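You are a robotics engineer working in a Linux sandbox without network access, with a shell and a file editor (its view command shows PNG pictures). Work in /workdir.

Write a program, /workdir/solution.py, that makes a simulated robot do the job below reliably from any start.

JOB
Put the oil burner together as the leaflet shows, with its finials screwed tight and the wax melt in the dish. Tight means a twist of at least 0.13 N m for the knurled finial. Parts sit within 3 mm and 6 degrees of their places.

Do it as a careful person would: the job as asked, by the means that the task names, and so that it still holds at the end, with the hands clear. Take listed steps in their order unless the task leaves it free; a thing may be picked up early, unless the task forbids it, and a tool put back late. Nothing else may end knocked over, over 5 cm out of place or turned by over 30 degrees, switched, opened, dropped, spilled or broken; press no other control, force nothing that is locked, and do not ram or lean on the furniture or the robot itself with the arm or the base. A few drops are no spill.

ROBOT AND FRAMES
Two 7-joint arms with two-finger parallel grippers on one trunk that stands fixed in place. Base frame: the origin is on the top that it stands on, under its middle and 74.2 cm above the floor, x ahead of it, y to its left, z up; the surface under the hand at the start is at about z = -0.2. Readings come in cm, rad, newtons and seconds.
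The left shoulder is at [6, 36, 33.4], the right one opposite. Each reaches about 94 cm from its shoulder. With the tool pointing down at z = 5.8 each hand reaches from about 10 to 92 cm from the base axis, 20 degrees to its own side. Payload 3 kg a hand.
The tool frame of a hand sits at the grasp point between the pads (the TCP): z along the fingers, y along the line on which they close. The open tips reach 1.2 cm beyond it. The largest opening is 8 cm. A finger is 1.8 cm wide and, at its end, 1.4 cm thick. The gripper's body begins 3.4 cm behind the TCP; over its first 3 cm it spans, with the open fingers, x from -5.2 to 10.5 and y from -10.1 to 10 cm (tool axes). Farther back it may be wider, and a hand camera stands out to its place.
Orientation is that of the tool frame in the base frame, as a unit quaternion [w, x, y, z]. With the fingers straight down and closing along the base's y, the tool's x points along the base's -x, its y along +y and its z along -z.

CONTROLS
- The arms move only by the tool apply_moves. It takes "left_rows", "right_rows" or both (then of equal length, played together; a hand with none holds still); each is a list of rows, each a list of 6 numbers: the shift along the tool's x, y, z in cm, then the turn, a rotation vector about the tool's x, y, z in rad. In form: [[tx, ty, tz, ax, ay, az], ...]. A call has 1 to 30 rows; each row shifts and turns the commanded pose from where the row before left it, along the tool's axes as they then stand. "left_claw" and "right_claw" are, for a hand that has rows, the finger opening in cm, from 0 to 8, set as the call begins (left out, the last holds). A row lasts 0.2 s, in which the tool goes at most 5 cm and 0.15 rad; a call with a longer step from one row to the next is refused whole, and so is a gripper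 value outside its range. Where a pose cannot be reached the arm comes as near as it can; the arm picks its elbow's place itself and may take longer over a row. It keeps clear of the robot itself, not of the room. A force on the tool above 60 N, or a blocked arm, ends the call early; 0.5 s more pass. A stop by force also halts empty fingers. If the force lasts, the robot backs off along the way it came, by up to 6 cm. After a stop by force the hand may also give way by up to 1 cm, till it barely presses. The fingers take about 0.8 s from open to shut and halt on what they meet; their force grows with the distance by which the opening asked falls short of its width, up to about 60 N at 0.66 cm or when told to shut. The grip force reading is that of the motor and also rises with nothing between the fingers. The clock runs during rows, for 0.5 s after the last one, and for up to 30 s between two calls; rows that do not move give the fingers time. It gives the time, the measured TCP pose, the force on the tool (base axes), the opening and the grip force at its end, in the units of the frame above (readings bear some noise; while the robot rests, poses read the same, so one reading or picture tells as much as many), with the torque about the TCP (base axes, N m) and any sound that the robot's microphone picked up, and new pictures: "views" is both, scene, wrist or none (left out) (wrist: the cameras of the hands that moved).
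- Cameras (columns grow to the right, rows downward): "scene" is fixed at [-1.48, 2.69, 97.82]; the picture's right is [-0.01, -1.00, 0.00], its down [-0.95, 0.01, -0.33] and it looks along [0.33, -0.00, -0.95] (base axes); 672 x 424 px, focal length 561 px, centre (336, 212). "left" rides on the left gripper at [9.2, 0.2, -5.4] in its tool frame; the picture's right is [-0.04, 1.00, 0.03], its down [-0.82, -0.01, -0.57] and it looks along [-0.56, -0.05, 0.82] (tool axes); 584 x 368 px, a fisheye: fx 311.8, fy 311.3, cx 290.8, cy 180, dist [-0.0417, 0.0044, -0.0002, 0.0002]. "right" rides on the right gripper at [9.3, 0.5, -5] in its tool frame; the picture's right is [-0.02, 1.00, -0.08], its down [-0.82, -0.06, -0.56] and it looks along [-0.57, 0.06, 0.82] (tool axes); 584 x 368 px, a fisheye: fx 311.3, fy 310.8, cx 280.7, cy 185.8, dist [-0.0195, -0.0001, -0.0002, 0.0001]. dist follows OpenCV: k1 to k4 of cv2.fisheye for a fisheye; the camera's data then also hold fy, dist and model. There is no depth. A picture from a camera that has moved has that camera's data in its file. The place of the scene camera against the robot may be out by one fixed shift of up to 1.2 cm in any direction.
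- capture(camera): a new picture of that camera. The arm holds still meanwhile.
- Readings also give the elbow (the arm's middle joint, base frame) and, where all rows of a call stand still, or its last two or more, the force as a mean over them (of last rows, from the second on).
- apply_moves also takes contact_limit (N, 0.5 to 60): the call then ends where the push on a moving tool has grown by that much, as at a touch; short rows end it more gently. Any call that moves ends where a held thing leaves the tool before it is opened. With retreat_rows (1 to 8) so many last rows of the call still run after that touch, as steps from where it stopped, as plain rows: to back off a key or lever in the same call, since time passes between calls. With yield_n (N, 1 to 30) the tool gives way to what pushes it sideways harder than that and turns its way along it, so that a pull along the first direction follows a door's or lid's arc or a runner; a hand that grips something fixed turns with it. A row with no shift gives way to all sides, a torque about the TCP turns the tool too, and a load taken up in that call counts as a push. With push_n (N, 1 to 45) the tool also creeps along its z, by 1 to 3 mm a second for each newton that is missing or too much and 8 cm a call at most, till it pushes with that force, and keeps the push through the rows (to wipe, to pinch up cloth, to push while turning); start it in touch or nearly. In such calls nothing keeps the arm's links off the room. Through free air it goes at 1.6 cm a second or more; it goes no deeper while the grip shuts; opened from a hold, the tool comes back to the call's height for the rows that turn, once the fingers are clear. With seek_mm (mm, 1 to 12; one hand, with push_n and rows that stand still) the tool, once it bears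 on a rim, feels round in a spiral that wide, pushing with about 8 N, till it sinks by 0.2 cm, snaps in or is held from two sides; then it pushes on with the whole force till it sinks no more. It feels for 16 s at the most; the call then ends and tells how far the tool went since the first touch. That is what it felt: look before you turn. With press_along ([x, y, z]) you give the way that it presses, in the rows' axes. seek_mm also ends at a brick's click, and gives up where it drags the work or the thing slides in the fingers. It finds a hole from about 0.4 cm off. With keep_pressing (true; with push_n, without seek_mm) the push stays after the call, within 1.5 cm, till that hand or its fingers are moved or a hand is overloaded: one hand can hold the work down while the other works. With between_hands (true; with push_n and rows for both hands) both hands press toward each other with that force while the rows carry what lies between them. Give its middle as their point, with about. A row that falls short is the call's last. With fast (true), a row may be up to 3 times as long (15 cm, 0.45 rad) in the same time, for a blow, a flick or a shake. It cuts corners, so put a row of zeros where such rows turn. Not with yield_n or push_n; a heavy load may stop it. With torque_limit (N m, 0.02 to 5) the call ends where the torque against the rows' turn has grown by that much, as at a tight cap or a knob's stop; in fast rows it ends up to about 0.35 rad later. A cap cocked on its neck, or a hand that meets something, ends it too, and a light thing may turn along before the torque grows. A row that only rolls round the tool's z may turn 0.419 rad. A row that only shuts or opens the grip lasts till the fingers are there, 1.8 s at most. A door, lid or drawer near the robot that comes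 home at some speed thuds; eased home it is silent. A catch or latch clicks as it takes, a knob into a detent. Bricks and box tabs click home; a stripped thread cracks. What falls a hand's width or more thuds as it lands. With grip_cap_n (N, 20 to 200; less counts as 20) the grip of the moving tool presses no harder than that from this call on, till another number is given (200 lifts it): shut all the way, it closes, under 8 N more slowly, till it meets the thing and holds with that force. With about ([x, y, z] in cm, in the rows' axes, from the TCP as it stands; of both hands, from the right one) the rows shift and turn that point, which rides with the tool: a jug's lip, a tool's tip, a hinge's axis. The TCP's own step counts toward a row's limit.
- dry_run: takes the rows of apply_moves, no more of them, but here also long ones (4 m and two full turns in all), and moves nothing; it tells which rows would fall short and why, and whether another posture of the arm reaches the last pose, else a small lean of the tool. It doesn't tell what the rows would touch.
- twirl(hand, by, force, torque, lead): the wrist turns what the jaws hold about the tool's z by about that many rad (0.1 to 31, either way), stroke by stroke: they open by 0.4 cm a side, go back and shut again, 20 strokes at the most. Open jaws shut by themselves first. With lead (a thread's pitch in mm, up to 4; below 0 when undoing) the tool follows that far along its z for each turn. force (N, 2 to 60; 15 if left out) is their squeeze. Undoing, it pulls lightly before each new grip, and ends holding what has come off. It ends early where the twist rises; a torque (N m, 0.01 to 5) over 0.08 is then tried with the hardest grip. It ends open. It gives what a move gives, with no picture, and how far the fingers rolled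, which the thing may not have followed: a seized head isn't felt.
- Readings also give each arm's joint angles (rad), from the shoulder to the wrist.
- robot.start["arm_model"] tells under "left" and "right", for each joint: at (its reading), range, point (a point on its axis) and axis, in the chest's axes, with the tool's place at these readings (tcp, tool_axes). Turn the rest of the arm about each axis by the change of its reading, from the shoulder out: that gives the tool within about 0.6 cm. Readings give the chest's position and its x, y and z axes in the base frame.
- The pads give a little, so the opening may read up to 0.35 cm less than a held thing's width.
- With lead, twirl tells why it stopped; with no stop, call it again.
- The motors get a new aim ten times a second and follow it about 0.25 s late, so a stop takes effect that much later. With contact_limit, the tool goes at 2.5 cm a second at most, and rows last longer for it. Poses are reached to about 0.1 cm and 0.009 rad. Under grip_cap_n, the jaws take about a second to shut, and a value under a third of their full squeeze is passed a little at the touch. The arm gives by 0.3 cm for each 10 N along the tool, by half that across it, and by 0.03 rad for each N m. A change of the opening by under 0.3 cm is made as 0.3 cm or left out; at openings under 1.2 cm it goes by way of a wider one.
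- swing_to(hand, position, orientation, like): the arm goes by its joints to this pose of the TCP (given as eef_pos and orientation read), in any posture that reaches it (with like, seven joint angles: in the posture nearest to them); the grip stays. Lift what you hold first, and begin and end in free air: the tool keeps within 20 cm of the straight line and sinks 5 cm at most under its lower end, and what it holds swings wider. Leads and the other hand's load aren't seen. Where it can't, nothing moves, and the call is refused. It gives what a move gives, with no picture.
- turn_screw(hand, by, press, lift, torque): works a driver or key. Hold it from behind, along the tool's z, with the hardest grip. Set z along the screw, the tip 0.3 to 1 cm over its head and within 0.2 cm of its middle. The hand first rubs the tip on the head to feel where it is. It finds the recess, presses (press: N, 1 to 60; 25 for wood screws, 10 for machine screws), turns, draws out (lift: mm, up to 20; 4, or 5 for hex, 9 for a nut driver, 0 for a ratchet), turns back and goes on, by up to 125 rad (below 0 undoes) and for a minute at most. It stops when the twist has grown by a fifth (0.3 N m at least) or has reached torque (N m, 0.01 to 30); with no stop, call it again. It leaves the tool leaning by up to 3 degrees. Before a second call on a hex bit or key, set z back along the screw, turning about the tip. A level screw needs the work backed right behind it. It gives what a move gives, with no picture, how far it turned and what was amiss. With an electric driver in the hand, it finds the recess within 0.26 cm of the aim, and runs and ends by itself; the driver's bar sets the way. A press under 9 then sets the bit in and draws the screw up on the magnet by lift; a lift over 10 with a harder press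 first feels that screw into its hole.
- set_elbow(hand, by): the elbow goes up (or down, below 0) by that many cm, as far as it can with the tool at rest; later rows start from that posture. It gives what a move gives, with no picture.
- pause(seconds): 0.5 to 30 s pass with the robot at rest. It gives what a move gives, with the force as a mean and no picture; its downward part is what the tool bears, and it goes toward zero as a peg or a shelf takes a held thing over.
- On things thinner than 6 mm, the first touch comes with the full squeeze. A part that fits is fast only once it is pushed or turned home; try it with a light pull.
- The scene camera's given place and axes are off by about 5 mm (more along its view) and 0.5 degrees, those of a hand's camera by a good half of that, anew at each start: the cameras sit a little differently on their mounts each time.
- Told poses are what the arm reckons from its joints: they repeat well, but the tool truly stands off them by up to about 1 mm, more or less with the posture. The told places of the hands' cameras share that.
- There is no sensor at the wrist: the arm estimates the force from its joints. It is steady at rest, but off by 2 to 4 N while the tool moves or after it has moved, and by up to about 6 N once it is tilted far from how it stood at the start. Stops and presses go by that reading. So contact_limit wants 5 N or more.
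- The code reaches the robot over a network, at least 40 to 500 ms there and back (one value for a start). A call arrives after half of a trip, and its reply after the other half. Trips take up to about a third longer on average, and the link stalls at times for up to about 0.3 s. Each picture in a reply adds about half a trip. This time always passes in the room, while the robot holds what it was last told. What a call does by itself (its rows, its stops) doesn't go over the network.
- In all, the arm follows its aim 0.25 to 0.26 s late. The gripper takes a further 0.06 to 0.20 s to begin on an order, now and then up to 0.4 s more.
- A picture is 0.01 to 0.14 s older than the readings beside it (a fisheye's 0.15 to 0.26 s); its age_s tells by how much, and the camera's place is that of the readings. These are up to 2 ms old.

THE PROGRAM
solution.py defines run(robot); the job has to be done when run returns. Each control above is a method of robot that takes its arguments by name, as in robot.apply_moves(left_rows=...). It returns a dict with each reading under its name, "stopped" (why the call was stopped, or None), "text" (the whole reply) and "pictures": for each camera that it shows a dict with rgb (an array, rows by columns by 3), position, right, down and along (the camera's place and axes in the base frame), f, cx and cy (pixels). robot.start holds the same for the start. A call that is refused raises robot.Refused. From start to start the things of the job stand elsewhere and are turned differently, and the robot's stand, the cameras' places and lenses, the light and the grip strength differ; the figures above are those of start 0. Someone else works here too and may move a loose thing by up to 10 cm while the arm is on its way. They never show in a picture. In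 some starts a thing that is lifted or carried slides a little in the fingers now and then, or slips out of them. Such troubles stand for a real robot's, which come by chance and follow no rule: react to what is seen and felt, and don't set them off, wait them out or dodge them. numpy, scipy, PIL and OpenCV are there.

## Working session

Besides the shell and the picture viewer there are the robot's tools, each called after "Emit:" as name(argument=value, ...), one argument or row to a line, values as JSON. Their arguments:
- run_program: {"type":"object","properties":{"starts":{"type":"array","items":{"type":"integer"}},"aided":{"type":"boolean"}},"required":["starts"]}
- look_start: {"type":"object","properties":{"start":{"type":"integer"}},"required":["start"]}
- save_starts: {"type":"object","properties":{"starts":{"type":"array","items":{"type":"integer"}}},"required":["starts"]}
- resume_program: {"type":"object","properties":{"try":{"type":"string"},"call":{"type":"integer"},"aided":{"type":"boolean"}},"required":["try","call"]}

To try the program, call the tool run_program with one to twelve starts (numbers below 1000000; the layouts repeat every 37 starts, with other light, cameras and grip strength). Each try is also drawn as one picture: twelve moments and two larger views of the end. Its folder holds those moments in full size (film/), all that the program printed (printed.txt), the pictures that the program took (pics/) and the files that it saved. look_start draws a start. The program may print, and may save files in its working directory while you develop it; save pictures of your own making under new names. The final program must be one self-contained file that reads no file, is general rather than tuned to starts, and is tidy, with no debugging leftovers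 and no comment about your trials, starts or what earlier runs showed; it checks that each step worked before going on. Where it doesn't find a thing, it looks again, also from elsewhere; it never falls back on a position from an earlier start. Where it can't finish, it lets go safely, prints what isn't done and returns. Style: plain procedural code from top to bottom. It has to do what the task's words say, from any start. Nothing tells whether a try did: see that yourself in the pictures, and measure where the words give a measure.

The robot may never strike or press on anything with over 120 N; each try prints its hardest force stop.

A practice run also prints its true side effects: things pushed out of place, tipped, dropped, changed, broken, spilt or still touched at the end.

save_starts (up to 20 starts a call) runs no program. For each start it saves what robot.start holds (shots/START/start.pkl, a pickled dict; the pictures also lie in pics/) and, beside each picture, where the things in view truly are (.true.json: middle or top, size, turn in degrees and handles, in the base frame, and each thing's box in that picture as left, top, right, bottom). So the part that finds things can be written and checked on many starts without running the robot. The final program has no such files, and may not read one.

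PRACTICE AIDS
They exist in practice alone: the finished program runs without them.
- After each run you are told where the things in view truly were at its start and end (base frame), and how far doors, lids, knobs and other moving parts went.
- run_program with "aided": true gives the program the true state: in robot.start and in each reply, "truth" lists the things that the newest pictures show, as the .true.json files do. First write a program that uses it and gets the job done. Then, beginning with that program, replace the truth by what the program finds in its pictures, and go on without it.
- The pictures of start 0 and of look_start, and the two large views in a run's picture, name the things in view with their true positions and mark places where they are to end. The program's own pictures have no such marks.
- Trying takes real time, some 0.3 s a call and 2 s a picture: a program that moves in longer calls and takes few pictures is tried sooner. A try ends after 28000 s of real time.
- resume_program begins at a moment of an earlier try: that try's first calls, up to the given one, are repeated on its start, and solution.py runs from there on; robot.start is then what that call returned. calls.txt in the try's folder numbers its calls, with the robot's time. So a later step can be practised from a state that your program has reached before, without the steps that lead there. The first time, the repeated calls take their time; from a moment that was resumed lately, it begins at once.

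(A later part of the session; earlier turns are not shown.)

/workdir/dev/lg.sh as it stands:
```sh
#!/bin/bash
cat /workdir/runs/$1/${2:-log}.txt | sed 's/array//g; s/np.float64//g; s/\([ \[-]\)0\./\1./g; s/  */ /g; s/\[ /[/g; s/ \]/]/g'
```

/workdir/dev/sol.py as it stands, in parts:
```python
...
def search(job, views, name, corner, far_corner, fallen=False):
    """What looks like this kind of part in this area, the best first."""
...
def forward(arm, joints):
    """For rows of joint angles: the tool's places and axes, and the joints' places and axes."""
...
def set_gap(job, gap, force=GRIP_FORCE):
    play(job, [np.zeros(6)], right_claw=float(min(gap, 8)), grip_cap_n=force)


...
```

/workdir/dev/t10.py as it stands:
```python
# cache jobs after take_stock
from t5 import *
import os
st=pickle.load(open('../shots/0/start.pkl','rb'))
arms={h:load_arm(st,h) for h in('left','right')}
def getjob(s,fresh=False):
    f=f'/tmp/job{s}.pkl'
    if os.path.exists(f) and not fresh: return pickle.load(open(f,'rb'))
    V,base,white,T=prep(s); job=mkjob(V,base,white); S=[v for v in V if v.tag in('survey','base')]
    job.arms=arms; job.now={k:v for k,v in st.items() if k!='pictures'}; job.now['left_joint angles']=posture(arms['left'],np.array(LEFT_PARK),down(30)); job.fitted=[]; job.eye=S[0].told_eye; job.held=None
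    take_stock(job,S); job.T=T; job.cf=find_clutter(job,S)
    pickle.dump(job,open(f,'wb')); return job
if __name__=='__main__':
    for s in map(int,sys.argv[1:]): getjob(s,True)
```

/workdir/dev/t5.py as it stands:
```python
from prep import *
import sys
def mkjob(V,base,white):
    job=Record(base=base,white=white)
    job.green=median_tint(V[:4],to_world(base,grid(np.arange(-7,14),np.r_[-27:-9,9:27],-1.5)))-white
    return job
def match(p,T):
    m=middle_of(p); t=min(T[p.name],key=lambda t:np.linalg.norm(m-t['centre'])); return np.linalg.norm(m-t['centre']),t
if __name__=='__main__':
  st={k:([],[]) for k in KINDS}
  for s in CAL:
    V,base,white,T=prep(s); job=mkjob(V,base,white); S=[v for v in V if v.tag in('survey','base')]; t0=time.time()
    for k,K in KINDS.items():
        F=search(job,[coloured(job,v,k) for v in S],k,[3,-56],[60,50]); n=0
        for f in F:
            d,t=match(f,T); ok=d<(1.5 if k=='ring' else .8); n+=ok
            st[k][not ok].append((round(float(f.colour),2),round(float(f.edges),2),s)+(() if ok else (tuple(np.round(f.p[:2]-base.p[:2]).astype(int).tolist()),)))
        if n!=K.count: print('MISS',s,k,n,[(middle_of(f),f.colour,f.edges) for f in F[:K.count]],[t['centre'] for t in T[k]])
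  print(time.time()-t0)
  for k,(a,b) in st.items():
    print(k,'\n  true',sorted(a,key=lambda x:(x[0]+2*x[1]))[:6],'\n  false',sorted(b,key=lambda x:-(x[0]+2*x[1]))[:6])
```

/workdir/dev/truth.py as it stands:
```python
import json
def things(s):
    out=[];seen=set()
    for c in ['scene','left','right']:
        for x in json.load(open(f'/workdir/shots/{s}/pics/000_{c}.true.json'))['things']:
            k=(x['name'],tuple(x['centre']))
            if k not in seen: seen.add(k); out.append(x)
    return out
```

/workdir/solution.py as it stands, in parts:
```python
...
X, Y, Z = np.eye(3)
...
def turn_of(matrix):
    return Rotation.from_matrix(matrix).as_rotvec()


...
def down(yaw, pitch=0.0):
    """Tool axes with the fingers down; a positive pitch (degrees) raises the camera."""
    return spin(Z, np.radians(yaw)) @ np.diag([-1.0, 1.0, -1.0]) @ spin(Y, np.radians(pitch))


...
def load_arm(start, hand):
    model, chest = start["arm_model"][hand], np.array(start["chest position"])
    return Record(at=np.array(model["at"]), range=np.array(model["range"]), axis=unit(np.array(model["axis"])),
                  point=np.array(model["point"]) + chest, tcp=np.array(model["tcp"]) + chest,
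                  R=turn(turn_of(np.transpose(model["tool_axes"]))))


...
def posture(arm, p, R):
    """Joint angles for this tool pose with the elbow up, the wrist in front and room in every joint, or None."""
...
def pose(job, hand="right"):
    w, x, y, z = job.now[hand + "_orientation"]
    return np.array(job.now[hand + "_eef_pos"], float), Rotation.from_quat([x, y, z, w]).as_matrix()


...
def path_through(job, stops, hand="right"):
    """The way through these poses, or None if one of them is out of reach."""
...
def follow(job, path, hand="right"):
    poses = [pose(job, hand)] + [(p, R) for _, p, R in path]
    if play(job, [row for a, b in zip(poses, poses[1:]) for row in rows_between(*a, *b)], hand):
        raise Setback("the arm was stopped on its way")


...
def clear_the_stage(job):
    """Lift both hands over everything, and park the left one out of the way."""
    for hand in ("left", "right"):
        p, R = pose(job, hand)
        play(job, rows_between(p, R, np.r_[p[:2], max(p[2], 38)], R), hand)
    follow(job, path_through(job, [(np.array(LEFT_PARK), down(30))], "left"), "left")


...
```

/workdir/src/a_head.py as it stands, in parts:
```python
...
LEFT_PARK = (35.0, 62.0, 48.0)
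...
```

```bash
cd /workdir/dev; ./lg.sh 015_start0 trace | grep -n "screw_down" | head -62 | sed 's/^[0-9]*://; s/screw_down\///; s/right_claw/c/; s/grip_cap_n/cap/' | cut -c1-330
```

```text
280 425.0 set_gap 1[. . . . . .] {'c': 2.8475220572697633, 'cap': 25} p[33.67 5.13 14.26] q[.54 .19 .42 2.41 -.14 .56 -1.25] F[1.2 1. .7] M[.02 .06 -.05] g2.81 []
281 427.4 settle 8[.08 -.07 3.06 . . -.] {'contact_limit': 8} p[33.79 5.14 11.22] q[.56 .27 .39 2.4 -.21 .51 -1.19] F[.3 .8 .2] M[-.11 -.03 .09] g2.81 []
282 428.2 settle 1[-. .03 .02 .01 -. -.] {'contact_limit': 8} p[33.78 5.12 11.21] q[.56 .27 .39 2.41 -.22 .49 -1.19] F[.4 . .7] M[-.01 .01 .15] g2.81 []
283 430.0 roll_to 6[. . -.03 . . -2.11] {} p[33.84 5.15 11.23] q[.19 .34 .74 2.4 -.47 .53 -3.13] F[.9 .5 .1] M[-.01 -.09 -.08] g2.81 []
284 430.7 settle 1[-.04 -.06 .03 . -.01 .] {} p[33.67 5.14 11.21] q[.19 .35 .74 2.39 -.46 .55 -3.13] F[-.6 .9 .5] M[-.07 -.19 -.01] g2.81 []
285 431.6 settle 1[.01 .1 .01 -. .01 -.01] {} p[33.83 5.09 11.2] q[.18 .34 .74 2.4 -.47 .53 -3.13] F[.5 -.4 .1] M[.11 -.05 -.07] g2.81 []
286 432.6 settle 1[.02 -.07 . . -. -.01] {} p[33.74 5.09 11.2] q[.18 .34 .75 2.4 -.46 .53 -3.15] F[-.1 -.4 .4] M[.08 .04 -.04] g2.81 []
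287 433.4 settle 1[.04 .02 . -. -. .] {} p[33.78 5.19 11.2] q[.18 .35 .75 2.39 -.46 .55 -3.14] F[-.4 .8 .1] M[.03 -.05 -.04] g2.81 []
288 434.1 settle 1[-.07 . . -. .01 .] {} p[33.81 5.03 11.2] q[.18 .34 .74 2.4 -.47 .53 -3.14] F[.4 1.1 -.2] M[.03 .03 -.01] g2.81 []
289 435.9 set_gap 1[. . . . . .] {'c': .0, 'cap': 25} p[33.76 5.07 11.18] q[.18 .34 .74 2.4 -.47 .53 -3.14] F[.6 1. .1] M[.02 .03 -.04] g1.82 []
290 438.1 roll_to 13[. . .08 . . 4.86] {'torque_limit': .12} p[33.74 5.28 11.14] q[.59 .27 .36 2.4 -.2 .5 -.88] F[.6 2.6 -.1] M[.04 .05 -.03] g1.82 [] STOP stopped in row 8 (right hand): the torque grew by the amount asked; th
291 440.0 roll_to 7[. . .04 . . 2.6] {'torque_limit': .12} p[33.79 5.21 11.1] q[.98 .25 -. 2.41 .01 .48 1.57] F[1.4 -1.5 .3] M[-.11 -.12 -.03] g1.82 []
292 441.0 set_gap 1[. . . . . .] {'c': 2.8475220572697633, 'cap': 25} p[33.78 5.21 11.09] q[.98 .25 -. 2.41 .01 .48 1.57] F[.3 -.3 .3] M[-.12 -.14 -.03] g2.81 []
293 444.2 roll_to 13[. . -.08 . . -4.86] {} p[33.69 5.25 11.25] q[.17 .35 .76 2.39 -.48 .54 -2.95] F[-.1 .1 .8] M[-.02 -.13 .11] g2.81 []
294 445.0 settle 1[-.08 .12 .05 . . -.] {} p[33.83 5.11 11.26] q[.17 .35 .76 2.39 -.48 .54 -2.95] F[.9 1. .2] M[-.04 -.07 .02] g2.81 []
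295 445.8 settle 1[-.01 -.06 .06 . . -.01] {} p[33.75 5.1 11.15] q[.16 .35 .77 2.4 -.47 .53 -2.97] F[.9 .3 .2] M[.05 .12 .01] g2.81 []
296 446.6 settle 1[.03 . -.05 -.01 -.01 .01] {} p[33.75 5.13 11.17] q[.17 .35 .76 2.39 -.48 .54 -2.95] F[.6 1. .3] M[. .01 -.1] g2.81 []
297 448.0 set_gap 1[. . . . . .] {'c': .0, 'cap': 25} p[33.75 5.14 11.17] q[.17 .35 .76 2.39 -.48 .54 -2.95] F[.6 1.3 .] M[-.06 -.03 -.11] g1.9 []
298 448.9 roll_to 12[. . .07 . . 4.67] {'torque_limit': .12} p[33.74 5.14 11.17] q[.19 .34 .74 2.39 -.47 .54 -2.83] F[.6 -.4 -.1] M[.14 .04 -.15] g1.9 [] STOP stopped in row 2 (right hand): the torque grew by the amount asked; th
299 449.9 set_gap 1[. . . . . .] {'c': 2.8475220572697633, 'cap': 25} p[33.74 5.14 11.17] q[.19 .34 .74 2.39 -.47 .54 -2.83] F[.6 .2 -.4] M[.14 .04 -.17] g2.89 []
300 451.1 roll_to 3[. . .02 . . 1.03] {} p[33.76 5.13 11.13] q[.37 .3 .57 2.4 -.34 .52 -1.88] F[.4 .8 -.5] M[.11 -.06 -.01] g2.89 []
301 451.9 settle 1[.01 .01 -.07 .01 -. .] {} p[33.75 5.11 11.24] q[.36 .29 .58 2.41 -.34 .5 -1.89] F[. .7 -.3] M[.05 -.13 .01] g2.89 []
302 452.6 settle 1[.02 -.01 .04 -. -. .01] {} p[33.75 5.12 11.23] q[.36 .3 .58 2.4 -.32 .51 -1.9] F[.5 .4 .3] M[.1 -.07 -.03] g2.89 []
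303 453.4 settle 1[.02 -. .03 -. .01 .01] {} p[33.75 5.15 11.14] q[.37 .3 .57 2.4 -.34 .52 -1.87] F[.7 .1 .2] M[.07 .03 .02] g2.89 []
304 454.2 settle 1[.02 .03 -.06 .01 -. -.] {} p[33.77 5.12 11.22] q[.36 .3 .58 2.4 -.32 .51 -1.89] F[.6 .6 .2] M[.18 .01 .01] g2.89 []
305 455.0 set_gap 1[. . . . . .] {'c': 2.8475220572697633, 'cap': 200} p[33.77 5.13 11.21] q[.36 .3 .58 2.4 -.32 .51 -1.89] F[.6 .7 .2] M[.17 .01 .] g2.89 []
306 462.8 try_step/screw_down twirl 1[0 0 0 0 0 0] {'hand': 'right', 'by': 2, 'force': 15, 'torque': .27, 'lead': 1.0} p[33.76 5.17 11.17] q[.62 .26 .33 2.41 -.18 .48 .] F[-.5 .4 -.3] M[.02 -.28 -.12] g2.96 ['fingers rolled: 2.007', 'strokes: 2']
307 464.4 roll_to 5[. . -.03 . . -1.8] {} p[33.79 5.18 11.19] q[.3 .31 .63 2.4 -.38 .52 -1.65] F[.6 .6 1.6] M[.1 -.02 .12] g2.96 []
308 465.3 settle 1[-.01 .06 -.01 . -. .] {} p[33.76 5.1 11.23] q[.3 .31 .64 2.4 -.36 .52 -1.67] F[-.1 .1 1.1] M[.14 -.11 .12] g2.96 []
309 466.1 set_gap 1[. . . . . .] {'c': 2.8475220572697633, 'cap': 200} p[33.77 5.11 11.23] q[.3 .31 .64 2.4 -.36 .52 -1.67] F[.1 -.5 1.4] M[.21 -.08 .14] g2.96 []
310 474.9 try_step/screw_down twirl 1[0 0 0 0 0 0] {'hand': 'right', 'by': 2, 'force': 15, 'torque': .27, 'lead': 1.0} p[33.75 5.15 11.2] q[.64 .26 .32 2.41 -.16 .48 .19] F[.6 .3 .9] M[-.02 -.02 .09] g3.09 ['fingers rolled: 2.007', 'strokes: 2']
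311 476.5 roll_to 5[. . -.03 . . -1.99] {} p[33.75 5.22 11.28] q[.25 .32 .68 2.4 -.4 .52 -1.64] F[1.1 .5 -1.5] M[-.08 .01 -.13] g3.09 []
312 477.3 settle 1[.04 .09 .08 -. . .] {} p[33.74 5.09 11.16] q[.25 .32 .68 2.4 -.4 .52 -1.63] F[.1 .3 -1.4] M[.06 -.08 -.07] g3.09 []
313 478.1 settle 1[.02 -.04 -.04 -. . -.01] {} p[33.78 5.08 11.24] q[.26 .32 .67 2.4 -.41 .53 -1.62] F[-.1 -.2 -1.8] M[.22 -.12 -.07] g3.09 []
314 478.9 settle 1[-.02 -.04 .04 . -. -.] {} p[33.81 5.19 11.22] q[.26 .32 .67 2.4 -.41 .53 -1.62] F[.2 . .1] M[.16 -.05 -.01] g3.09 []
315 479.7 settle 1[-.03 .07 .02 . -. -.] {} p[33.77 5.08 11.21] q[.25 .32 .68 2.4 -.4 .52 -1.65] F[. 1.7 .3] M[-.03 -.06 -.06] g3.09 []
316 480.4 settle 1[-.01 -.04 .01 -. . .01] {} p[33.74 5.07 11.2] q[.25 .32 .68 2.4 -.4 .52 -1.64] F[.6 1.3 -.5] M[-.01 -.05 -.1] g3.09 []
317 481.7 set_gap 1[. . . . . .] {'c': 2.8475220572697633, 'cap': 200} p[33.74 5.08 11.2] q[.26 .32 .68 2.4 -.4 .53 -1.63] F[.8 1. .3] M[-.08 -.11 -.09] g2.78 []
318 489.9 try_step/screw_down twirl 1[0 0 0 0 0 0] {'hand': 'right', 'by': 2, 'force': 15, 'torque': .27, 'lead': 1.0} p[33.74 5.17 11.16] q[.6 .27 .35 2.41 -.18 .49 .22] F[.4 .4 .3] M[.08 .04 -.03] g3.15 ['fingers rolled: 2.007', 'strokes: 2']
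319 491.7 roll_to 6[. . -.03 . . -2.02] {} p[33.79 5.2 11.18] q[.25 .33 .69 2.4 -.42 .53 -1.64] F[. -.2 .2] M[.13 -.13 -.03] g3.15 []
320 492.5 settle 1[-.01 .08 -.02 -. -. -.] {} p[33.74 5.12 11.19] q[.25 .33 .69 2.4 -.42 .52 -1.64] F[-.4 .1 .7] M[.14 -.16 -.06] g3.15 []
321 493.8 set_gap 1[. . . . . .] {'c': 2.8475220572697633, 'cap': 200} p[33.74 5.06 11.18] q[.24 .33 .69 2.4 -.42 .52 -1.64] F[-.1 1. -.6] M[.08 -.15 -.08] g2.83 []
322 502.2 try_step/screw_down twirl 1[0 0 0 0 0 0] {'hand': 'right', 'by': 2, 'force': 15, 'torque': .27, 'lead': 1.0} p[33.76 5.17 11.15] q[.59 .27 .36 2.41 -.19 .5 .2] F[.6 -.5 .9] M[.05 .03 -.17] g3.12 ['fingers rolled: 2.007', 'strokes: 2']
323 503.8 roll_to 5[. . -.03 . . -2.] {} p[33.76 5.14 11.2] q[.24 .33 .69 2.4 -.42 .53 -1.64] F[.2 .5 .7] M[-.13 -.16 -.05] g3.12 []
324 504.6 settle 1[.01 .01 . -. -. -.] {} p[33.73 5.14 11.19] q[.24 .33 .69 2.4 -.42 .53 -1.63] F[.2 .2 .] M[-.09 -.13 -.07] g3.12 []
325 505.3 settle 1[.04 .01 -.01 . . -.01] {} p[33.76 5.13 11.19] q[.23 .33 .7 2.4 -.41 .53 -1.65] F[-.7 . .1] M[-.06 -.19 -.01] g3.12 []
326 506.1 settle 1[.01 . -.01 . .01 .] {} p[33.76 5.12 11.19] q[.24 .33 .69 2.4 -.42 .53 -1.64] F[.7 1.2 -.4] M[-.2 -.03 .01] g3.12 []
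327 507.4 set_gap 1[. . . . . .] {'c': 2.8475220572697633, 'cap': 200} p[33.76 5.12 11.19] q[.24 .33 .69 2.4 -.42 .53 -1.64] F[.7 1.2 -.4] M[-.2 -.03 .01] g2.83 []
328 515.9 try_step/screw_down twirl 1[0 0 0 0 0 0] {'hand': 'right', 'by': 2, 'force': 15, 'torque': .27, 'lead': 1.0} p[33.73 5.16 11.23] q[.59 .26 .36 2.41 -.2 .49 .21] F[-.7 .6 -.2] M[-.01 -.13 -.06] g3.09 ['fingers rolled: 2.007', 'strokes: 2']
329 517.7 roll_to 6[. . -.03 . . -2.] {} p[33.76 5.16 11.26] q[.24 .33 .7 2.4 -.43 .52 -1.64] F[.2 -.2 -.6] M[-.06 .04 -.3] g3.09 []
330 518.5 settle 1[.01 .03 .06 -. -.01 -.] {} p[33.76 5.17 11.24] q[.24 .33 .7 2.39 -.42 .54 -1.64] F[.6 .3 .3] M[-.01 .15 -.13] g3.09 []
331 519.3 settle 1[.02 .04 .04 .01 . -.01] {} p[33.75 5.05 11.14] q[.23 .33 .7 2.4 -.42 .53 -1.66] F[.1 .6 -.6] M[.1 .07 -.16] g3.09 []
332 520.0 settle 1[. -.08 -.06 -. . .] {} p[33.79 5.18 11.23] q[.23 .33 .7 2.4 -.42 .53 -1.66] F[. .7 .] M[.06 -.01 -.09] g3.09 []
333 520.8 settle 1[-.01 .06 .03 -. . .] {} p[33.74 5.08 11.16] q[.24 .33 .69 2.4 -.43 .52 -1.64] F[-.1 1.1 -.7] M[.03 -.08 -.01] g3.09 []
334 521.6 settle 1[.02 -.05 -.04 -. -.01 .] {} p[33.78 5.2 11.17] q[.24 .33 .7 2.39 -.42 .54 -1.65] F[. 1. -.1] M[-.02 -.13 -.07] g3.09 []
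335 522.9 set_gap 1[. . . . . .] {'c': 2.8475220572697633, 'cap': 200} p[33.78 5.2 11.16] q[.24 .33 .7 2.39 -.42 .54 -1.65] F[-.1 1. -.1] M[-.05 -.12 -.07] g2.81 []
336 531.0 try_step/screw_down twirl 1[0 0 0 0 0 0] {'hand': 'right', 'by': 2, 'force': 15, 'torque': .27, 'lead': 1.0} p[33.75 5.13 11.16] q[.59 .27 .37 2.41 -.2 .5 .2] F[.3 .6 .6] M[.07 -.03 -.09] g3.17 ['fingers rolled: 2.007', 'strokes: 2']
337 532.6 roll_to 5[. . -.03 . . -2.] {} p[33.82 5.17 11.27] q[.23 .33 .7 2.39 -.42 .54 -1.65] F[.5 .3 .3] M[.15 .04 -.14] g3.17 []
338 533.4 settle 1[-.04 .06 .07 .01 . -.] {} p[33.68 5.05 11.18] q[.23 .33 .7 2.4 -.43 .52 -1.64] F[1. .5 -.5] M[.11 .04 -.08] g3.17 []
339 534.2 settle 1[.07 -.09 -.02 -.01 -.01 -.01] {} p[33.79 5.19 11.15] q[.23 .34 .7 2.39 -.43 .54 -1.65] F[-.2 .9 .4] M[.2 -.13 -.1] g3.17 []
340 534.9 settle 1[-.01 .07 -.05 .01 . -.01] {} p[33.81 5.18 11.26] q[.23 .33 .71 2.4 -.42 .53 -1.66] F[-.6 .6 .3] M[.16 -.14 -.07] g3.17 []
341 535.7 settle 1[-.03 .06 .06 -. . .] {} p[33.71 5.03 11.15] q[.23 .33 .7 2.4 -.43 .53 -1.65] F[.1 1.1 .5] M[.23 .07 -.24] g3.17 []
```

```bash
cd /workdir/dev; grep -i -n "twirl\|twist\|slip" ../runs/010_start0/printed.txt | cut -c1-420 | head -20; echo; ./lg.sh 015_start20 | grep -A3 -B4 "missed\|did not reach" | head -32 | cut -c1-260; ./lg.sh 015_start20 trace | grep -B2 -A2 "set_elbow\|swing" | head -24 | cut -c1-300
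```

```text
8:twirl 315.0 [33.69, 5.13, 11.47] F [0.3, 0.5, -0.2] g 2.91 0.1 ['fingers rolled: 6.283', 'strokes: 3'] [([33.7, 5.2, 11.1], 0, 67.0)]
9:twirl 343.3 [33.62, 5.11, 11.36] F [0.0, 0.9, 0.3] g 2.91 0.1 ['fingers rolled: 6.283', 'strokes: 3'] [([33.7, 5.1, 11.0], 0, 68.0)]
10:twirl 394.1 [33.71, 5.07, 11.21] F [0.7, 0.1, -0.6] g 2.91 0.0 ['fingers rolled: 12.008', 'strokes: 5'] [([33.7, 5.1, 10.8], 0, 100.0)]
11:twirl 420.3 [33.73, 5.13, 11.12] F [0.5, 0.4, 0.0] g 2.94 0.0 ['fingers rolled: 3.421', 'strokes: 3', 'stopped: the twist at the wrist rose to the torque asked for'] [([33.7, 5.1, 10.7], 0, -94.0)]
12:twirl 432.7 [33.74, 5.15, 11.09] F [0.4, 0.2, 0.2] g 2.91 0.2 ['fingers rolled: 0.035', 'strokes: 2', 'stopped: the twist at the wrist rose to the torque asked for'] [([33.7, 5.1, 10.7], 0, -98.0)]
13:twirl 0.3 445.1 [33.76, 5.15, 11.07] F [0.4, 0.8, 0.4] g 2.91 0.0 ['fingers rolled: 0.035', 'strokes: 2', 'stopped: the twist at the wrist rose to the torque asked for'] [([33.7, 5.1, 10.7], 0, -109.0)]
14:twirl 0.4 480.7 [33.76, 5.16, 11.09] F [-0.2, 0.6, -0.1] g 2.91 0.1 ['fingers rolled: 1.972', 'strokes: 5', 'stopped: the twist at the wrist rose to the torque asked for'] [([33.7, 5.1, 10.7], 0, -116.0)]
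15:twirl 0.6 499.0 [33.65, 5.17, 11.15] F [-0.3, 1.2, 0.0] g 2.96 0.1 ['fingers rolled: 3.002', 'strokes: 2'] [([33.7, 5.1, 10.7], 0, -118.0)]
16:twirl 0.9 522.9 [33.74, 5.18, 11.16] F [-0.2, 0.6, 0.3] g 2.94 0.0 ['fingers rolled: 3.002', 'strokes: 3'] [([33.7, 5.2, 10.7], 0, -119.0)]
17:twirl 1.3 546.9 [33.67, 5.05, 11.19] F [0.3, 1.2, 0.4] g 2.91 0.2 ['fingers rolled: 3.002', 'strokes: 3'] [([33.7, 5.1, 10.7], 0, -120.0)]

113 SEAT #15 (True, ([.02, .02, -.01]), 'cup[29.74 9.34 2.33] t0 c0.69 e0.69 err[.04 -.06 -.07] T0')
117 sight #16 tea light[15.5 -1.88 -.01] t0 c0.52 e0.77 err[-. .02 -.01] T0
122 sight #17 tea light[15.42 -1.95 -.01] t0 c0.47 e0.72 err[-.08 -.05 -.01] T0
122 GRASP tea light[15.47 -1.9 -.01] t0 c0.52 e0.69 err[-.03 -. -.01] T0 direct True room 1.50 tilt 10.00 cost .36
136 SETBACK pick_up the fingers missed the tea light
144 sight #18 tea light[15.99 5.11 -.01] t0 c0.49 e0.71 err[-.01 .11 -.01] T0
149 sight #19 tea light[15.98 4.9 -.01] t0 c0.45 e0.78 err[-.02 -.1 -.01] T0
149 GRASP tea light[16.02 4.94 -.01] t0 c0.48 e0.69 err[.02 -.06 -.01] T0 direct True room 1.50 tilt 10.00 cost .26
--
295 stop [24.09 31.42 11.8] [.9, -.7, 1.9] ['contact_limit'] ["right hand out of reach, approached as far as the arm can: row 1 (row 1: the arm would meet the robot's body; "]
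296 stop [24.09 31.42 11.8] [.9, -.7, 1.8] ['contact_limit'] ["right hand out of reach, approached as far as the arm can: row 1 (row 1: the arm would meet the robot's body; "]
296 stop [24.09 31.42 11.8] [1.0, -.8, 1.9] ['contact_limit'] ["right hand out of reach, approached as far as the arm can: row 1 (row 1: the arm would meet the robot's body; "]
297 stop [24.09 31.42 11.8] [.9, -.7, 1.9] ['contact_limit'] ["right hand out of reach, approached as far as the arm can: row 1 (row 1: the arm would meet the robot's body; "]
297 SETBACK pick_up the arm did not reach its pose
301 sight #34 column[24.14 31.4 3.55] t0 c0.71 e0.87 err[.04 -. .05] T0
305 sight #35 column[24.1 31.4 3.55] t0 c0.72 e0.87 err[. . .05] T0
305 GRASP column[24.12 31.39 3.55] t0 c0.73 e0.85 err[.02 -.01 .05] T0 direct True room 1.50 tilt .00 cost .11
--
308 stop [24.14 31.37 11.79] [.4, .0, 1.3] ['contact_limit'] ["right hand out of reach, approached as far as the arm can: row 1 (row 1: the arm would meet the robot's body; "]
308 stop [24.14 31.37 11.79] [.4, -.1, 1.3] ['contact_limit'] ["right hand out of reach, approached as far as the arm can: row 1 (row 1: the arm would meet the robot's body; "]
309 stop [24.14 31.37 11.79] [.4, -.1, 1.3] ['contact_limit'] ["right hand out of reach, approached as far as the arm can: row 1 (row 1: the arm would meet the robot's body; "]
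310 stop [24.14 31.37 11.79] [.4, -.1, 1.4] ['contact_limit'] ["right hand out of reach, approached as far as the arm can: row 1 (row 1: the arm would meet the robot's body; "]
310 SETBACK pick_up the arm did not reach its pose
314 sight #36 column[24.1 31.39 3.55] t0 c0.71 e0.91 err[-. -.01 .05] T0
319 sight #37 column[24.1 31.4 3.55] t0 c0.72 e0.89 err[. . .05] T0
319 GRASP column[24.1 31.38 3.55] t0 c0.73 e0.90 err[-. -.02 .05] T0 direct True room 1.50 tilt .00 cost .12
--
321 stop [24.12 31.4 11.86] [1.3, .3, .7] ['contact_limit'] ["right hand out of reach, approached as far as the arm can: row 1 (row 1: the arm would meet the robot's body; "]
322 stop [24.12 31.4 11.86] [1.3, .3, .8] ['contact_limit'] ["right hand out of reach, approached as far as the arm can: row 1 (row 1: the arm would meet the robot's body; "]
322 stop [24.12 31.4 11.86] [1.3, .3, .8] ['contact_limit'] ["right hand out of reach, approached as far as the arm can: row 1 (row 1: the arm would meet the robot's body; "]
323 stop [24.12 31.4 11.86] [1.2, .3, .7] ['contact_limit'] ["right hand out of reach, approached as far as the arm can: row 1 (row 1: the arm would meet the robot's body; "]
323 SETBACK pick_up the arm did not reach its pose
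64 117.3 close_in/look 1[. . . . . .] {'views': 'wrist'} p[15.16 -2.21 9.36] q[-.25 -.02 1.57 2.88 .09 .26 -1.37] F[.8 -1.1 1.3] M[.08 .09 -.12] g5.04 []
65 119.9 travel/follow 9[1.36 -1.65 1.56 -.06 -.14 -1.05] {} p[16.5 -1.28 7.79] q[-.13 .4 1.2 2.72 -.61 .51 -2.03] F[.1 -1.7 .6] M[.32 .19 .01] g5.04 []
66 121.2 close_in/travel set_elbow 1[0 0 0 0 0 0] {'hand': 'right', 'by': 2.6673126356318164} p[16.45 -1.27 7.76] q[.16 .22 1. 2.75 -.19 .43 -2.33] F[.2 -.2 1.2] M[.02 .09 -.15] g5.04 []
67 122.0 close_in/look 1[. . . . . .] {'views': 'wrist'} p[16.46 -1.28 7.76] q[.16 .22 1. 2.75 -.19 .43 -2.33] F[.2 -.2 1.1] M[.03 .09 -.15] g5.04 []
68 124.9 pick_up/settle 11[-.01 .04 5.38 . . .] {'contact_limit': 8} p[15.68 -1.78 2.51] q[.46 .39 .64 2.71 -.5 .29 -2.1] F[. -.6 2.7] M[.16 -.09 -.09] g5.04 []
--
83 143.7 close_in/look 1[. . . . . .] {'views': 'wrist'} p[15.02 -2.1 9.4] q[.27 . 1.03 2.87 -.03 .27 -1.28] F[.3 .1 1.8] M[-.11 .06 -.22] g5.0 []
84 147.3 travel/follow 14[1.58 -5.89 1.18 -.15 -.18 -1.56] {} p[16.59 5.99 7.73] q[.32 .43 .91 2.48 -.53 .64 -2.51] F[.1 -1.2 2.3] M[.17 -.04 -.08] g5.0 []
85 148.7 close_in/travel set_elbow 1[0 0 0 0 0 0] {'hand': 'right', 'by': 2.0571087133042454} p[16.6 5.99 7.75] q[.75 .29 .52 2.5 -.2 .57 -2.75] F[1. -.5 .2] M[.12 .12 -.19] g5.0 []
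86 149.4 close_in/look 1[. . . . . .] {'views': 'wrist'} p[16.6 5.99 7.75] q[.75 .29 .53 2.5 -.2 .57 -2.75] F[1. -.6 .3] M[.13 .13 -.19] g5.0 []
87 152.4 pick_up/settle 11[-.05 .03 5.37 -. . .] {'contact_limit': 8} p[16.19 5.17 2.47] q[.82 .44 .43 2.49 -.34 .45 -2.65] F[.2 .3 2.3] M[.02 .04 -.18] g5.0 []
--
179 281.7 see_seat/look 1[. . . . . .] {'views': 'wrist'} p[34.19 9.69 17.85] q[.72 .2 .3 2.27 -.11 .68 -1.78] F[-.3 -.5 1.1] M[.1 .12 -.18] g2.06 []
180 284.9 travel/follow 6[-16.71 -13.12 6.68 .03 -.17 .52] {} p[24.81 30.15 12.87] q[.75 .74 .59 1.71 -.34 .75 -.91] F[.4 -1.4 2.] M[.1 .06 -.16] g2.06 []
181 285.7 close_in/travel set_elbow 1[0 0 0 0 0 0] {'hand': 'right', 'by': 1.8557830859580022} p[24.77 30.11 12.85] q[.75 .74 .59 1.71 -.34 .74 -.91] F[.6 -1. 1.7] M[.25 .11 -.1] g2.06 []
182 286.7 close_in/set_gap 1[. . . . . .] {'right_claw': 2.6406638943968903, 'grip_cap_n': 25} p[24.77 30.11 12.85] q[.75 .74 .59 1.71 -.34 .74 -.91] F[.6 -1. 1.7] M[.24 .11 -.09] g2.66 []
183 287.5 close_in/look 1[. . . . . .] {'views': 'wrist'} p[24.77 30.11 12.85] q[.75 .74 .59 1.71 -.34 .74 -.91] F[.6 -1. 1.6] M[.25 .11 -.09] g2.66 []
184 290.7 travel/follow 6[-1.45 -.12 .21 .05 .16 .61] {} p[24.04 31.43 12.76] q[.49 1.16 1.17 1.52 -1.11 1.22 .09] F[.6 -1.1 1.] M[.14 .23 -.11] g2.66 []
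185 291.5 close_in/travel set_elbow 1[0 0 0 0 0 0] {'hand': 'right', 'by': 9.396693004570778} p[24.1 31.4 12.86] q[.48 1.16 1.17 1.52 -1.11 1.22 .09] F[.7 -1.3 .5] M[.16 .19 -.15] g2.66 ['right hand out of reach, approached as far as the arm can: row 1']
186 292.3 close_in/look 1[. . . . . .] {'views': 'wrist'} p[24.1 31.4 12.85] q[.48 1.16 1.17 1.52 -1.11 1.22 .09] F[.7 -1.3 .5] M[.15 .19 -.15] g2.66 []
187 293.9 pick_up/settle 9[.03 -.01 4.06 -. . .01] {'contact_limit': 8} p[24.09 31.42 11.79] q[.49 1.17 1.16 1.52 -1.12 1.21 .09] F[.9 -.8 1.9] M[-.07 .18 -.05] g2.66 ["right hand out of reach, approached as far as the arm can: row 4 (row 4: the arm would meet the robot's body; short by .5 cm and .0
--
191 297.0 pick_up/settle 7[.05 -.02 3.01 -. . .01] {'contact_limit': 8} p[24.09 31.42 11.8] q[.49 1.17 1.16 1.52 -1.12 1.21 .09] F[.9 -.7 1.9] M[-.08 .18 -.07] g2.66 ["right hand out of reach, approached as far as the arm can: row 1 (row 1: the arm would meet the robot's body; short by .4 cm and .0 
192 298.5 travel/follow 2[1.43 .32 -1.12 -.01 -.17 -.08] {} p[24.01 29.9 12.76] q[.33 1.15 1.2 1.72 -1.19 1. .06] F[-.6 -.2 -.4] M[.02 -.08 -.08] g2.66 []
```

```bash
cd /workdir; cat src/[a-z]_*.py > solution.py; cat >> solution.py <<'E'

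def run(robot):
    import pickle,time
    np.set_printoptions(precision=2, suppress=True, linewidth=200)
    job = Record(robot=robot, now=dict(robot.start), arms={hand: load_arm(robot.start, hand) for hand in ("left", "right")}, held=None)
    clear_the_stage(job); A=job.arms['right']; out=[]
    follow(job,path_through(job,[(np.array([38,10,30.]),down(60))]))
    here=pose(job)
    for x,y in ((24,31.4),(22,37),(19,40),(20,25),(26,38),(35,34),(18,33)):
        for yaw in (-30,0,30,60,90,120,150,180,210):
            for pitch in (-20,0,20):
                p,R=np.array([x,y,6.8]),down(yaw,pitch)
                if posture(A,p,R) is None: continue
                a=p+14*Z
                rows=[np.r_[(a-here[0])@here[1],turn_of(here[1].T@R)].tolist(),np.r_[-14*Z@R,0,0,0].tolist()]
                r=robot.dry_run(right_rows=rows); out.append((x,y,yaw,pitch,r))
    print(out[0][4]); print(out[-1][4]['text'])
    pickle.dump(out,open('dry.pkl','wb'))
E
```

```text
(no output)
```

Emit:
run_program(
  starts=[17],
)

```text
start 17: the program ran to its end; ended at 33 s after 173 calls; force stops 0; side effects: none; picture: runs/016_start17/film.png
truly, at the start (base frame, cm): candle cup middle [12.0, 8.6, 0.7], turned 92.0 degrees; pink tea light middle [19.7, -7.8, 1.3], turned 78.0 degrees; glass wind shield middle [47.9, -22.8, 2.4], turned -28.0 degrees; brass dish ring middle [35.9, 34.2, 1.8], turned -109.0 degrees; wooden column middle [24.2, 27.3, 4.2], turned 74.0 degrees; wooden column middle [23.3, 33.7, 4.2], turned -142.0 degrees; wooden column middle [22.1, 36.8, 4.2], turned 141.0 degrees; ceramic dish middle [32.5, -10.9, 1.7], turned -123.0 degrees; lavender wax melt middle [37.0, -22.5, 0.7], turned -2.0 degrees; knurled finial middle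 [18.4, -22.0, 0.9], turned 74.0 degrees; knurled finial middle [33.2, 2.7, 1.7], turned 35.0 degrees; knurled finial middle [38.4, 7.6, 1.7], turned 88.0 degrees; deodorant can middle [23.6, 58.9, 8.2], turned 65.0 degrees; blue t-shirt middle [41.4, 62.4, 2.7], its own corners (two of the hem, then the upper outer ends) [[35.0, 63.9, 0.1], [38.2, 55.3, 0.1], [41.3, 52.7, 0.0], [36.6, 70.4, 0.0]], the middle of its top edge [51.4, 60.7, 0.1], 20% lying open; oil burner leaflet middle [56.0, 19.1, 13.2], turned -91.0 degrees; cleanser dispenser middle [62.0, -17.3, 8.8], turned 36.0 degrees
truly, at the end (base frame, cm): candle cup middle [12.0, 8.6, 0.7], turned 92.0 degrees; pink tea light middle [19.7, -7.8, 1.3], turned 78.0 degrees; glass wind shield middle [47.9, -22.8, 2.4], turned -28.0 degrees; brass dish ring middle [35.9, 34.2, 1.8], turned -109.0 degrees; wooden column middle [24.2, 27.3, 4.2], turned 74.0 degrees; wooden column middle [23.3, 33.7, 4.2], turned -142.0 degrees; wooden column middle [22.1, 36.8, 4.2], turned 141.0 degrees; ceramic dish middle [32.5, -10.9, 1.7], turned -123.0 degrees; lavender wax melt middle [37.0, -22.5, 0.7], turned -2.0 degrees; knurled finial middle [18.4, -22.0, 0.9], turned 74.0 degrees; knurled finial middle [33.2, 2.7, 1.7], turned 35.0 degrees; knurled finial middle [38.4, 7.6, 1.7], turned 88.0 degrees; oil burner leaflet middle [56.0, 19.1, 13.2], turned -91.0 degrees; marble burner base middle [28.4, 14.9, 5.6], turned -88.0 degrees; green work board middle [31.7, 15.1, 1.0], turned -88.0 degrees; deodorant can middle [23.6, 58.9, 8.2], turned 65.0 degrees
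truly, parts that move: clothes peg jaw turns from 0 (shut) to 21 (open) degrees: -0 at the start, -0 to -0 on the way, -0 at the end; clothes peg jaw turns from 0 (shut) to 21 (open) degrees: -0 at the start, -0 to -0 on the way, -0 at the end
{'stopped': None, 'text': 'right hand would fall short: row 1, 2 (row 1: the arm would meet the other arm; short by 4.9 cm and 0.279 rad; no clear posture reaches the last pose from here)', 'right hand would fall short': 'row 1, 2 (row 1: the arm would meet the other arm; short by 4.9 cm and 0.279 rad; no clear posture reaches the last pose from here)', 'pictures': {}}
right hand would fall short: row 1, 2 (row 1: the arm would meet the other arm; short by 10.8 cm and 0.89 rad; no clear posture reaches the last pose from here)
```

```bash
cd /workdir/dev; cat > dry.py <<'E'
import pickle,sys,re,collections
D=pickle.load(open(f'/workdir/runs/{sys.argv[1]}/dry.pkl','rb'))
T=collections.OrderedDict(); kinds=collections.Counter()
for *k,yaw,pitch,r in D:
    t=r['text']; m=re.search(r'row (\d): (.*?); short by ([\d.]+)',t)
    c='ok' if 'fall short' not in t else (m.group(1)+('A' if 'other arm' in m.group(2) else 'B' if 'body' in m.group(2) else 'R')+str(round(float(m.group(3)))) if m else '?')
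    kinds[re.sub(r'[\d.]+','#',t)]+=1
    T.setdefault((*k,pitch),{})[yaw]=c
for k in sorted(T): print(str(k).ljust(22),' '.join(T[k].get(y,'-').ljust(5) for y in range(-30,240,30)))
for k,n in kinds.most_common(6): print(n,k[:260])
E
python3 dry.py 016_start17; python3 - <<'E'
from t10 import *
q=posture(arms['left'],np.array(LEFT_PARK),down(30)); print(q, forward(arms['left'],q)[2][0])
from truth import things
C=np.array([t['centre'][:2]+[s] for s in range(37) for t in things(s) if 'column' in t['name']]); d=np.hypot(C[:,0]-6,C[:,1]-36); print(np.c_[C,d][np.argsort(d)[:14]])
E
```

```text
(18, 33, -20)          -     1A10  1A14  1A14  1A12  1A8   2B3   2A12  1A1  
(18, 33, 0)            1A12  1A9   1A7   1A14  1A14  1A12  1A7   1A7   1A6  
(18, 33, 20)           1A11  1A9   1A7   1A12  1A14  1A14  1A11  1A11  1A11 
(19, 40, -20)          -     1A13  1A13  1A17  1A17  1A14  1A8   1A2   -    
(19, 40, 0)            1A16  1A13  1A10  1A9   1A17  1A16  1A13  1A9   1A8  
(19, 40, 20)           1A14  1A13  -     -     -     -     1A16  1A12  1A13 
(20, 25, -20)          1A6   1A5   1A8   1A7   ok    ok    ok    ok    2B5  
(20, 25, 0)            1A5   1A2   1A5   1A8   1A6   1A1   1A1   1A1   1A3  
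(20, 25, 20)           1A5   1A3   2B5   1A7   1A8   1A5   1A6   1A6   1A6  
(22, 37, -20)          -     1A8   1A7   1A12  1A12  1A7   ok    2A8   2A13 
(22, 37, 0)            1A10  1A9   1A5   1A5   1A12  1A11  1A5   1A5   1A4  
(22, 37, 20)           1A8   1A8   1A5   -     -     1A13  1A12  1A9   1A8  
(24, 31.4, -20)        1A5   1A5   1A3   1A7   1A5   ok    ok    ok    ok   
(24, 31.4, 0)          1A2   2A14  2A13  2A12  1A7   1A3   2A10  2A10  2A10 
(24, 31.4, 20)         ok    1A1   ok    2A13  1A7   1A7   1A5   1A5   1A4  
(26, 38, -20)          -     1A7   1A4   1A2   2B5   ok    ok    ok    -    
(26, 38, 0)            1A3   1A3   1A3   1A2   1A2   1A2   1A2   1A2   1A2  
(26, 38, 20)           ok    ok    -     -     -     -     1A9   1A8   1A6  
(35, 34, -20)          1A2   ok    ok    ok    ok    ok    ok    ok    -    
(35, 34, 0)            ok    ok    ok    ok    ok    ok    ok    ok    ok   
(35, 34, 20)           ok    ok    -     -     -     1R0   1A1   ok    ok   
55 right hand would fall short: row #, # (row #: the arm would meet the other arm; short by # cm and # rad; no clear posture reaches the last pose from here)
40 right hand would fall short: row #, # (row #: the arm would meet the other arm; short by # cm and # rad; no clear posture reaches the last pose from here; it does with the tool turned by [#, #, #] rad about the base axes)
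36 every row is in reach
8 right hand would fall short: row #, # (row #: the arm would meet the other arm; short by # cm and # rad; no clear posture reaches the last pose from here; it does with the tool turned by [#, #, -#] rad about the base axes)
6 right hand would fall short: row # (row #: the arm would meet the other arm; short by # cm and # rad; another posture of the arm reaches the last pose)
5 right hand would fall short: row #, # (row #: the arm would meet the other arm; short by # cm and # rad; no clear posture reaches the last pose from here; it does with the tool turned by [#, -#, #] rad about the base axes)
[-0.67 -0.53 -0.05  2.22 -0.02  1.46 -0.18] [[ 6.01 36.01 33.42]
 [ 6.01 36.01 33.42]
 [-6.58 26.02 60.63]
 [-1.26 30.73 64.82]
 [28.32 56.28 68.7 ]
 [28.32 56.28 68.7 ]
 [35.   62.   58.  ]]
[[19.7  34.9  32.   13.74]
 [19.9  29.    3.   15.56]
 [19.5  27.9  10.   15.74]
 [22.1  36.8  17.   16.12]
 [18.4  25.6  28.   16.18]
 [22.5  32.1   4.   16.95]
 [21.4  28.5  32.   17.13]
 [23.3  37.   32.   17.33]
 [23.3  33.7  17.   17.45]
 [23.4  33.4   7.   17.59]
 [21.7  27.3  34.   17.95]
 [19.3  23.3  10.   18.39]
 [21.2  25.6  29.   18.42]
 [21.9  26.4  20.   18.57]]
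```

```bash
cd /workdir/dev; python3 - <<'E'
from t10 import *
for q in ([.44,-.3,-1.15,2.1,-.28,1.2,0],[.44,-.2,-1.15,2.0,-.2,1.25,0],[.35,0,-1.1,1.9,0,1.24,0]):
    p,R,J,ax=forward(arms['left'],q); print(p,R[0,:,2],R[0,:,0],J[0,[3,5]],ax[0,1])
for s in range(0,40,4):
    d=pickle.load(open(f'../shots/{s}/start.pkl','rb')); print(d['left_eef_pos'],d['right_eef_pos'],d['left_joint angles'])
E
cd ..; cat src/[a-z]_*.py > solution.py; cat >> solution.py <<'E'

def run(robot):
    import pickle,time
    np.set_printoptions(precision=2, suppress=True, linewidth=200)
    job = Record(robot=robot, now=dict(robot.start), arms={hand: load_arm(robot.start, hand) for hand in ("left", "right")}, held=None)
    clear_the_stage(job); A=job.arms['right']; out=[]
    q=[.44,-.3,-1.15,2.1,-.28,1.2,0]; p,R=forward(job.arms['left'],q)[:2]; x, y, z, w = Rotation.from_matrix(R[0]).as_quat().tolist()
    print(robot.swing_to(hand='left',position=p[0].tolist(),orientation=[w,x,y,z],like=q)['left_joint angles'])
    follow(job,path_through(job,[(np.array([38,10,24.]),down(90))]))
    here=pose(job)
    for x,y in ((24,31.4),(22,37),(19.7,34.9),(19.9,29),(18.4,25.6),(26,38),(22,22)):
        for yaw in (-30,0,30,60,90,120,150,180,210):
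            for pitch in (-30,-20,-10,0,10,20,30):
                p,R=np.array([x,y,6.8]),down(yaw,pitch)
                if posture(A,p,R) is None or -R[:,2]@(p-[6,36,0])<-1: continue
                a=p-6.5*R[:,2]
                rows=[np.r_[0,0,0,turn_of(here[1].T@R)].tolist(),np.r_[(a-here[0])@R,0,0,0].tolist(),[0,0,6.5,0,0,0]]
                r=robot.dry_run(right_rows=rows); out.append((x,y,yaw,pitch,r))
    pickle.dump(out,open('dry.pkl','wb'))
E
```

```text
[[41.85 72.9  36.55]] [-0.01 -0.02 -1.  ] [-0.83 -0.55  0.02] [[ 3.68 45.43 64.6 ]
 [34.64 68.5  57.39]] [0.43 0.9  0.  ]
[[43.52 73.58 39.  ]] [-0.02 -0.01 -1.  ] [-0.8  -0.59  0.02] [[ 6.53 44.09 65.06]
 [36.85 68.5  59.87]] [0.43 0.9  0.  ]
[[47.04 74.24 39.73]] [ 0.  0. -1.] [-0.73 -0.68 -0.  ] [[12.05 41.63 65.02]
 [40.58 68.22 60.42]] [0.34 0.94 0.  ]
[45.11, 26.97, 35.38] [57.52, -7.91, 28.86] [0.115, -0.469, 0.101, 2.487, 0.051, 1.121, 0.185]
[46.2, 39.11, 34.01] [62.13, -4.28, 27.92] [-0.093, -0.449, 0.014, 2.508, 0.007, 1.082, -0.084]
[44.6, 43.74, 31.06] [50.72, -9.1, 32.34] [-0.216, -0.447, 0.017, 2.587, 0.01, 1.002, -0.204]
[58.19, 27.7, 27.86] [49.53, -17.67, 29.02] [0.103, 0.003, 0.056, 2.21, 0.0, 0.929, 0.159]
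[55.39, 30.37, 33.95] [64.18, -20.77, 28.98] [0.098, -0.155, 0.016, 2.229, 0.002, 1.068, 0.112]
[48.7, 46.26, 32.56] [60.46, -8.47, 31.04] [-0.25, -0.318, 0.014, 2.429, 0.005, 1.03, -0.239]
[63.88, 20.71, 25.18] [64.41, -24.96, 34.14] [0.168, 0.236, 0.094, 1.977, -0.028, 0.93, 0.276]
[47.09, 47.82, 29.36] [48.47, 1.81, 34.27] [-0.3, -0.316, 0.021, 2.515, 0.003, 0.941, -0.286]
[37.92, 55.42, 29.77] [57.76, 5.34, 29.54] [-0.569, -0.499, 0.023, 2.662, 0.012, 0.979, -0.557]
[61.91, 19.83, 30.75] [52.65, -18.4, 25.18] [0.232, 0.124, 0.051, 1.977, -0.007, 1.038, 0.286]
```

Emit:
run_program(
  starts=[17],
)

```text
start 17: the program ran to its end; ended at 68 s after 392 calls; force stops 0; side effects: none; picture: runs/017_start17/film.png
truly, at the start (base frame, cm): candle cup middle [12.0, 8.6, 0.7], turned 92.0 degrees; pink tea light middle [19.7, -7.8, 1.3], turned 78.0 degrees; glass wind shield middle [47.9, -22.8, 2.4], turned -28.0 degrees; brass dish ring middle [35.9, 34.2, 1.8], turned -109.0 degrees; wooden column middle [24.2, 27.3, 4.2], turned 74.0 degrees; wooden column middle [23.3, 33.7, 4.2], turned -142.0 degrees; wooden column middle [22.1, 36.8, 4.2], turned 141.0 degrees; ceramic dish middle [32.5, -10.9, 1.7], turned -123.0 degrees; lavender wax melt middle [37.0, -22.5, 0.7], turned -2.0 degrees; knurled finial middle [18.4, -22.0, 0.9], turned 74.0 degrees; knurled finial middle [33.2, 2.7, 1.7], turned 35.0 degrees; knurled finial middle [38.4, 7.6, 1.7], turned 88.0 degrees; deodorant can middle [23.6, 58.9, 8.2], turned 65.0 degrees; blue t-shirt middle [41.4, 62.4, 2.7], its own corners (two of the hem, then the upper outer ends) [[35.0, 63.9, 0.1], [38.2, 55.3, 0.1], [41.3, 52.7, 0.0], [36.6, 70.4, 0.0]], the middle of its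 top edge [51.4, 60.7, 0.1], 20% lying open; oil burner leaflet middle [56.0, 19.1, 13.2], turned -91.0 degrees; cleanser dispenser middle [62.0, -17.3, 8.8], turned 36.0 degrees
truly, at the end (base frame, cm): candle cup middle [12.0, 8.6, 0.7], turned 92.0 degrees; pink tea light middle [19.7, -7.8, 1.3], turned 78.0 degrees; glass wind shield middle [47.9, -22.8, 2.4], turned -28.0 degrees; brass dish ring middle [35.9, 34.2, 1.8], turned -109.0 degrees; wooden column middle [24.2, 27.3, 4.2], turned 74.0 degrees; wooden column middle [23.3, 33.7, 4.2], turned -142.0 degrees; wooden column middle [22.1, 36.8, 4.2], turned 141.0 degrees; ceramic dish middle [32.5, -10.9, 1.7], turned -123.0 degrees; knurled finial middle [18.4, -22.0, 0.9], turned 74.0 degrees; knurled finial middle [33.2, 2.7, 1.7], turned 35.0 degrees; knurled finial middle [38.4, 7.6, 1.7], turned 88.0 degrees; marble burner base middle [28.4, 14.9, 5.6], turned -88.0 degrees; green work board middle [31.7, 15.1, 1.0], turned -88.0 degrees; oil burner leaflet middle [56.0, 19.1, 13.2], turned -91.0 degrees; blue t-shirt middle [41.4, 62.4, 2.7], its own corners (two of the hem, then the upper outer ends) [[35.0, 63.9, 0.1], [38.2, 55.3, 0.1], [41.3, 52.7, 0.0], [36.6, 70.4, 0.0]], the middle of its top edge [51.4, 60.7, 0.1], 20% lying open; deodorant can middle [23.6, 58.9, 8.2], turned 65.0 degrees
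truly, parts that move: clothes peg jaw turns from 0 (shut) to 21 (open) degrees: -0 at the start, -0 to -0 on the way, -0 at the end; clothes peg jaw turns from 0 (shut) to 21 (open) degrees: -0 at the start, -0 to -0 on the way, -0 at the end
[0.452, -0.307, -1.159, 2.098, -0.284, 1.206, 0.0]
```

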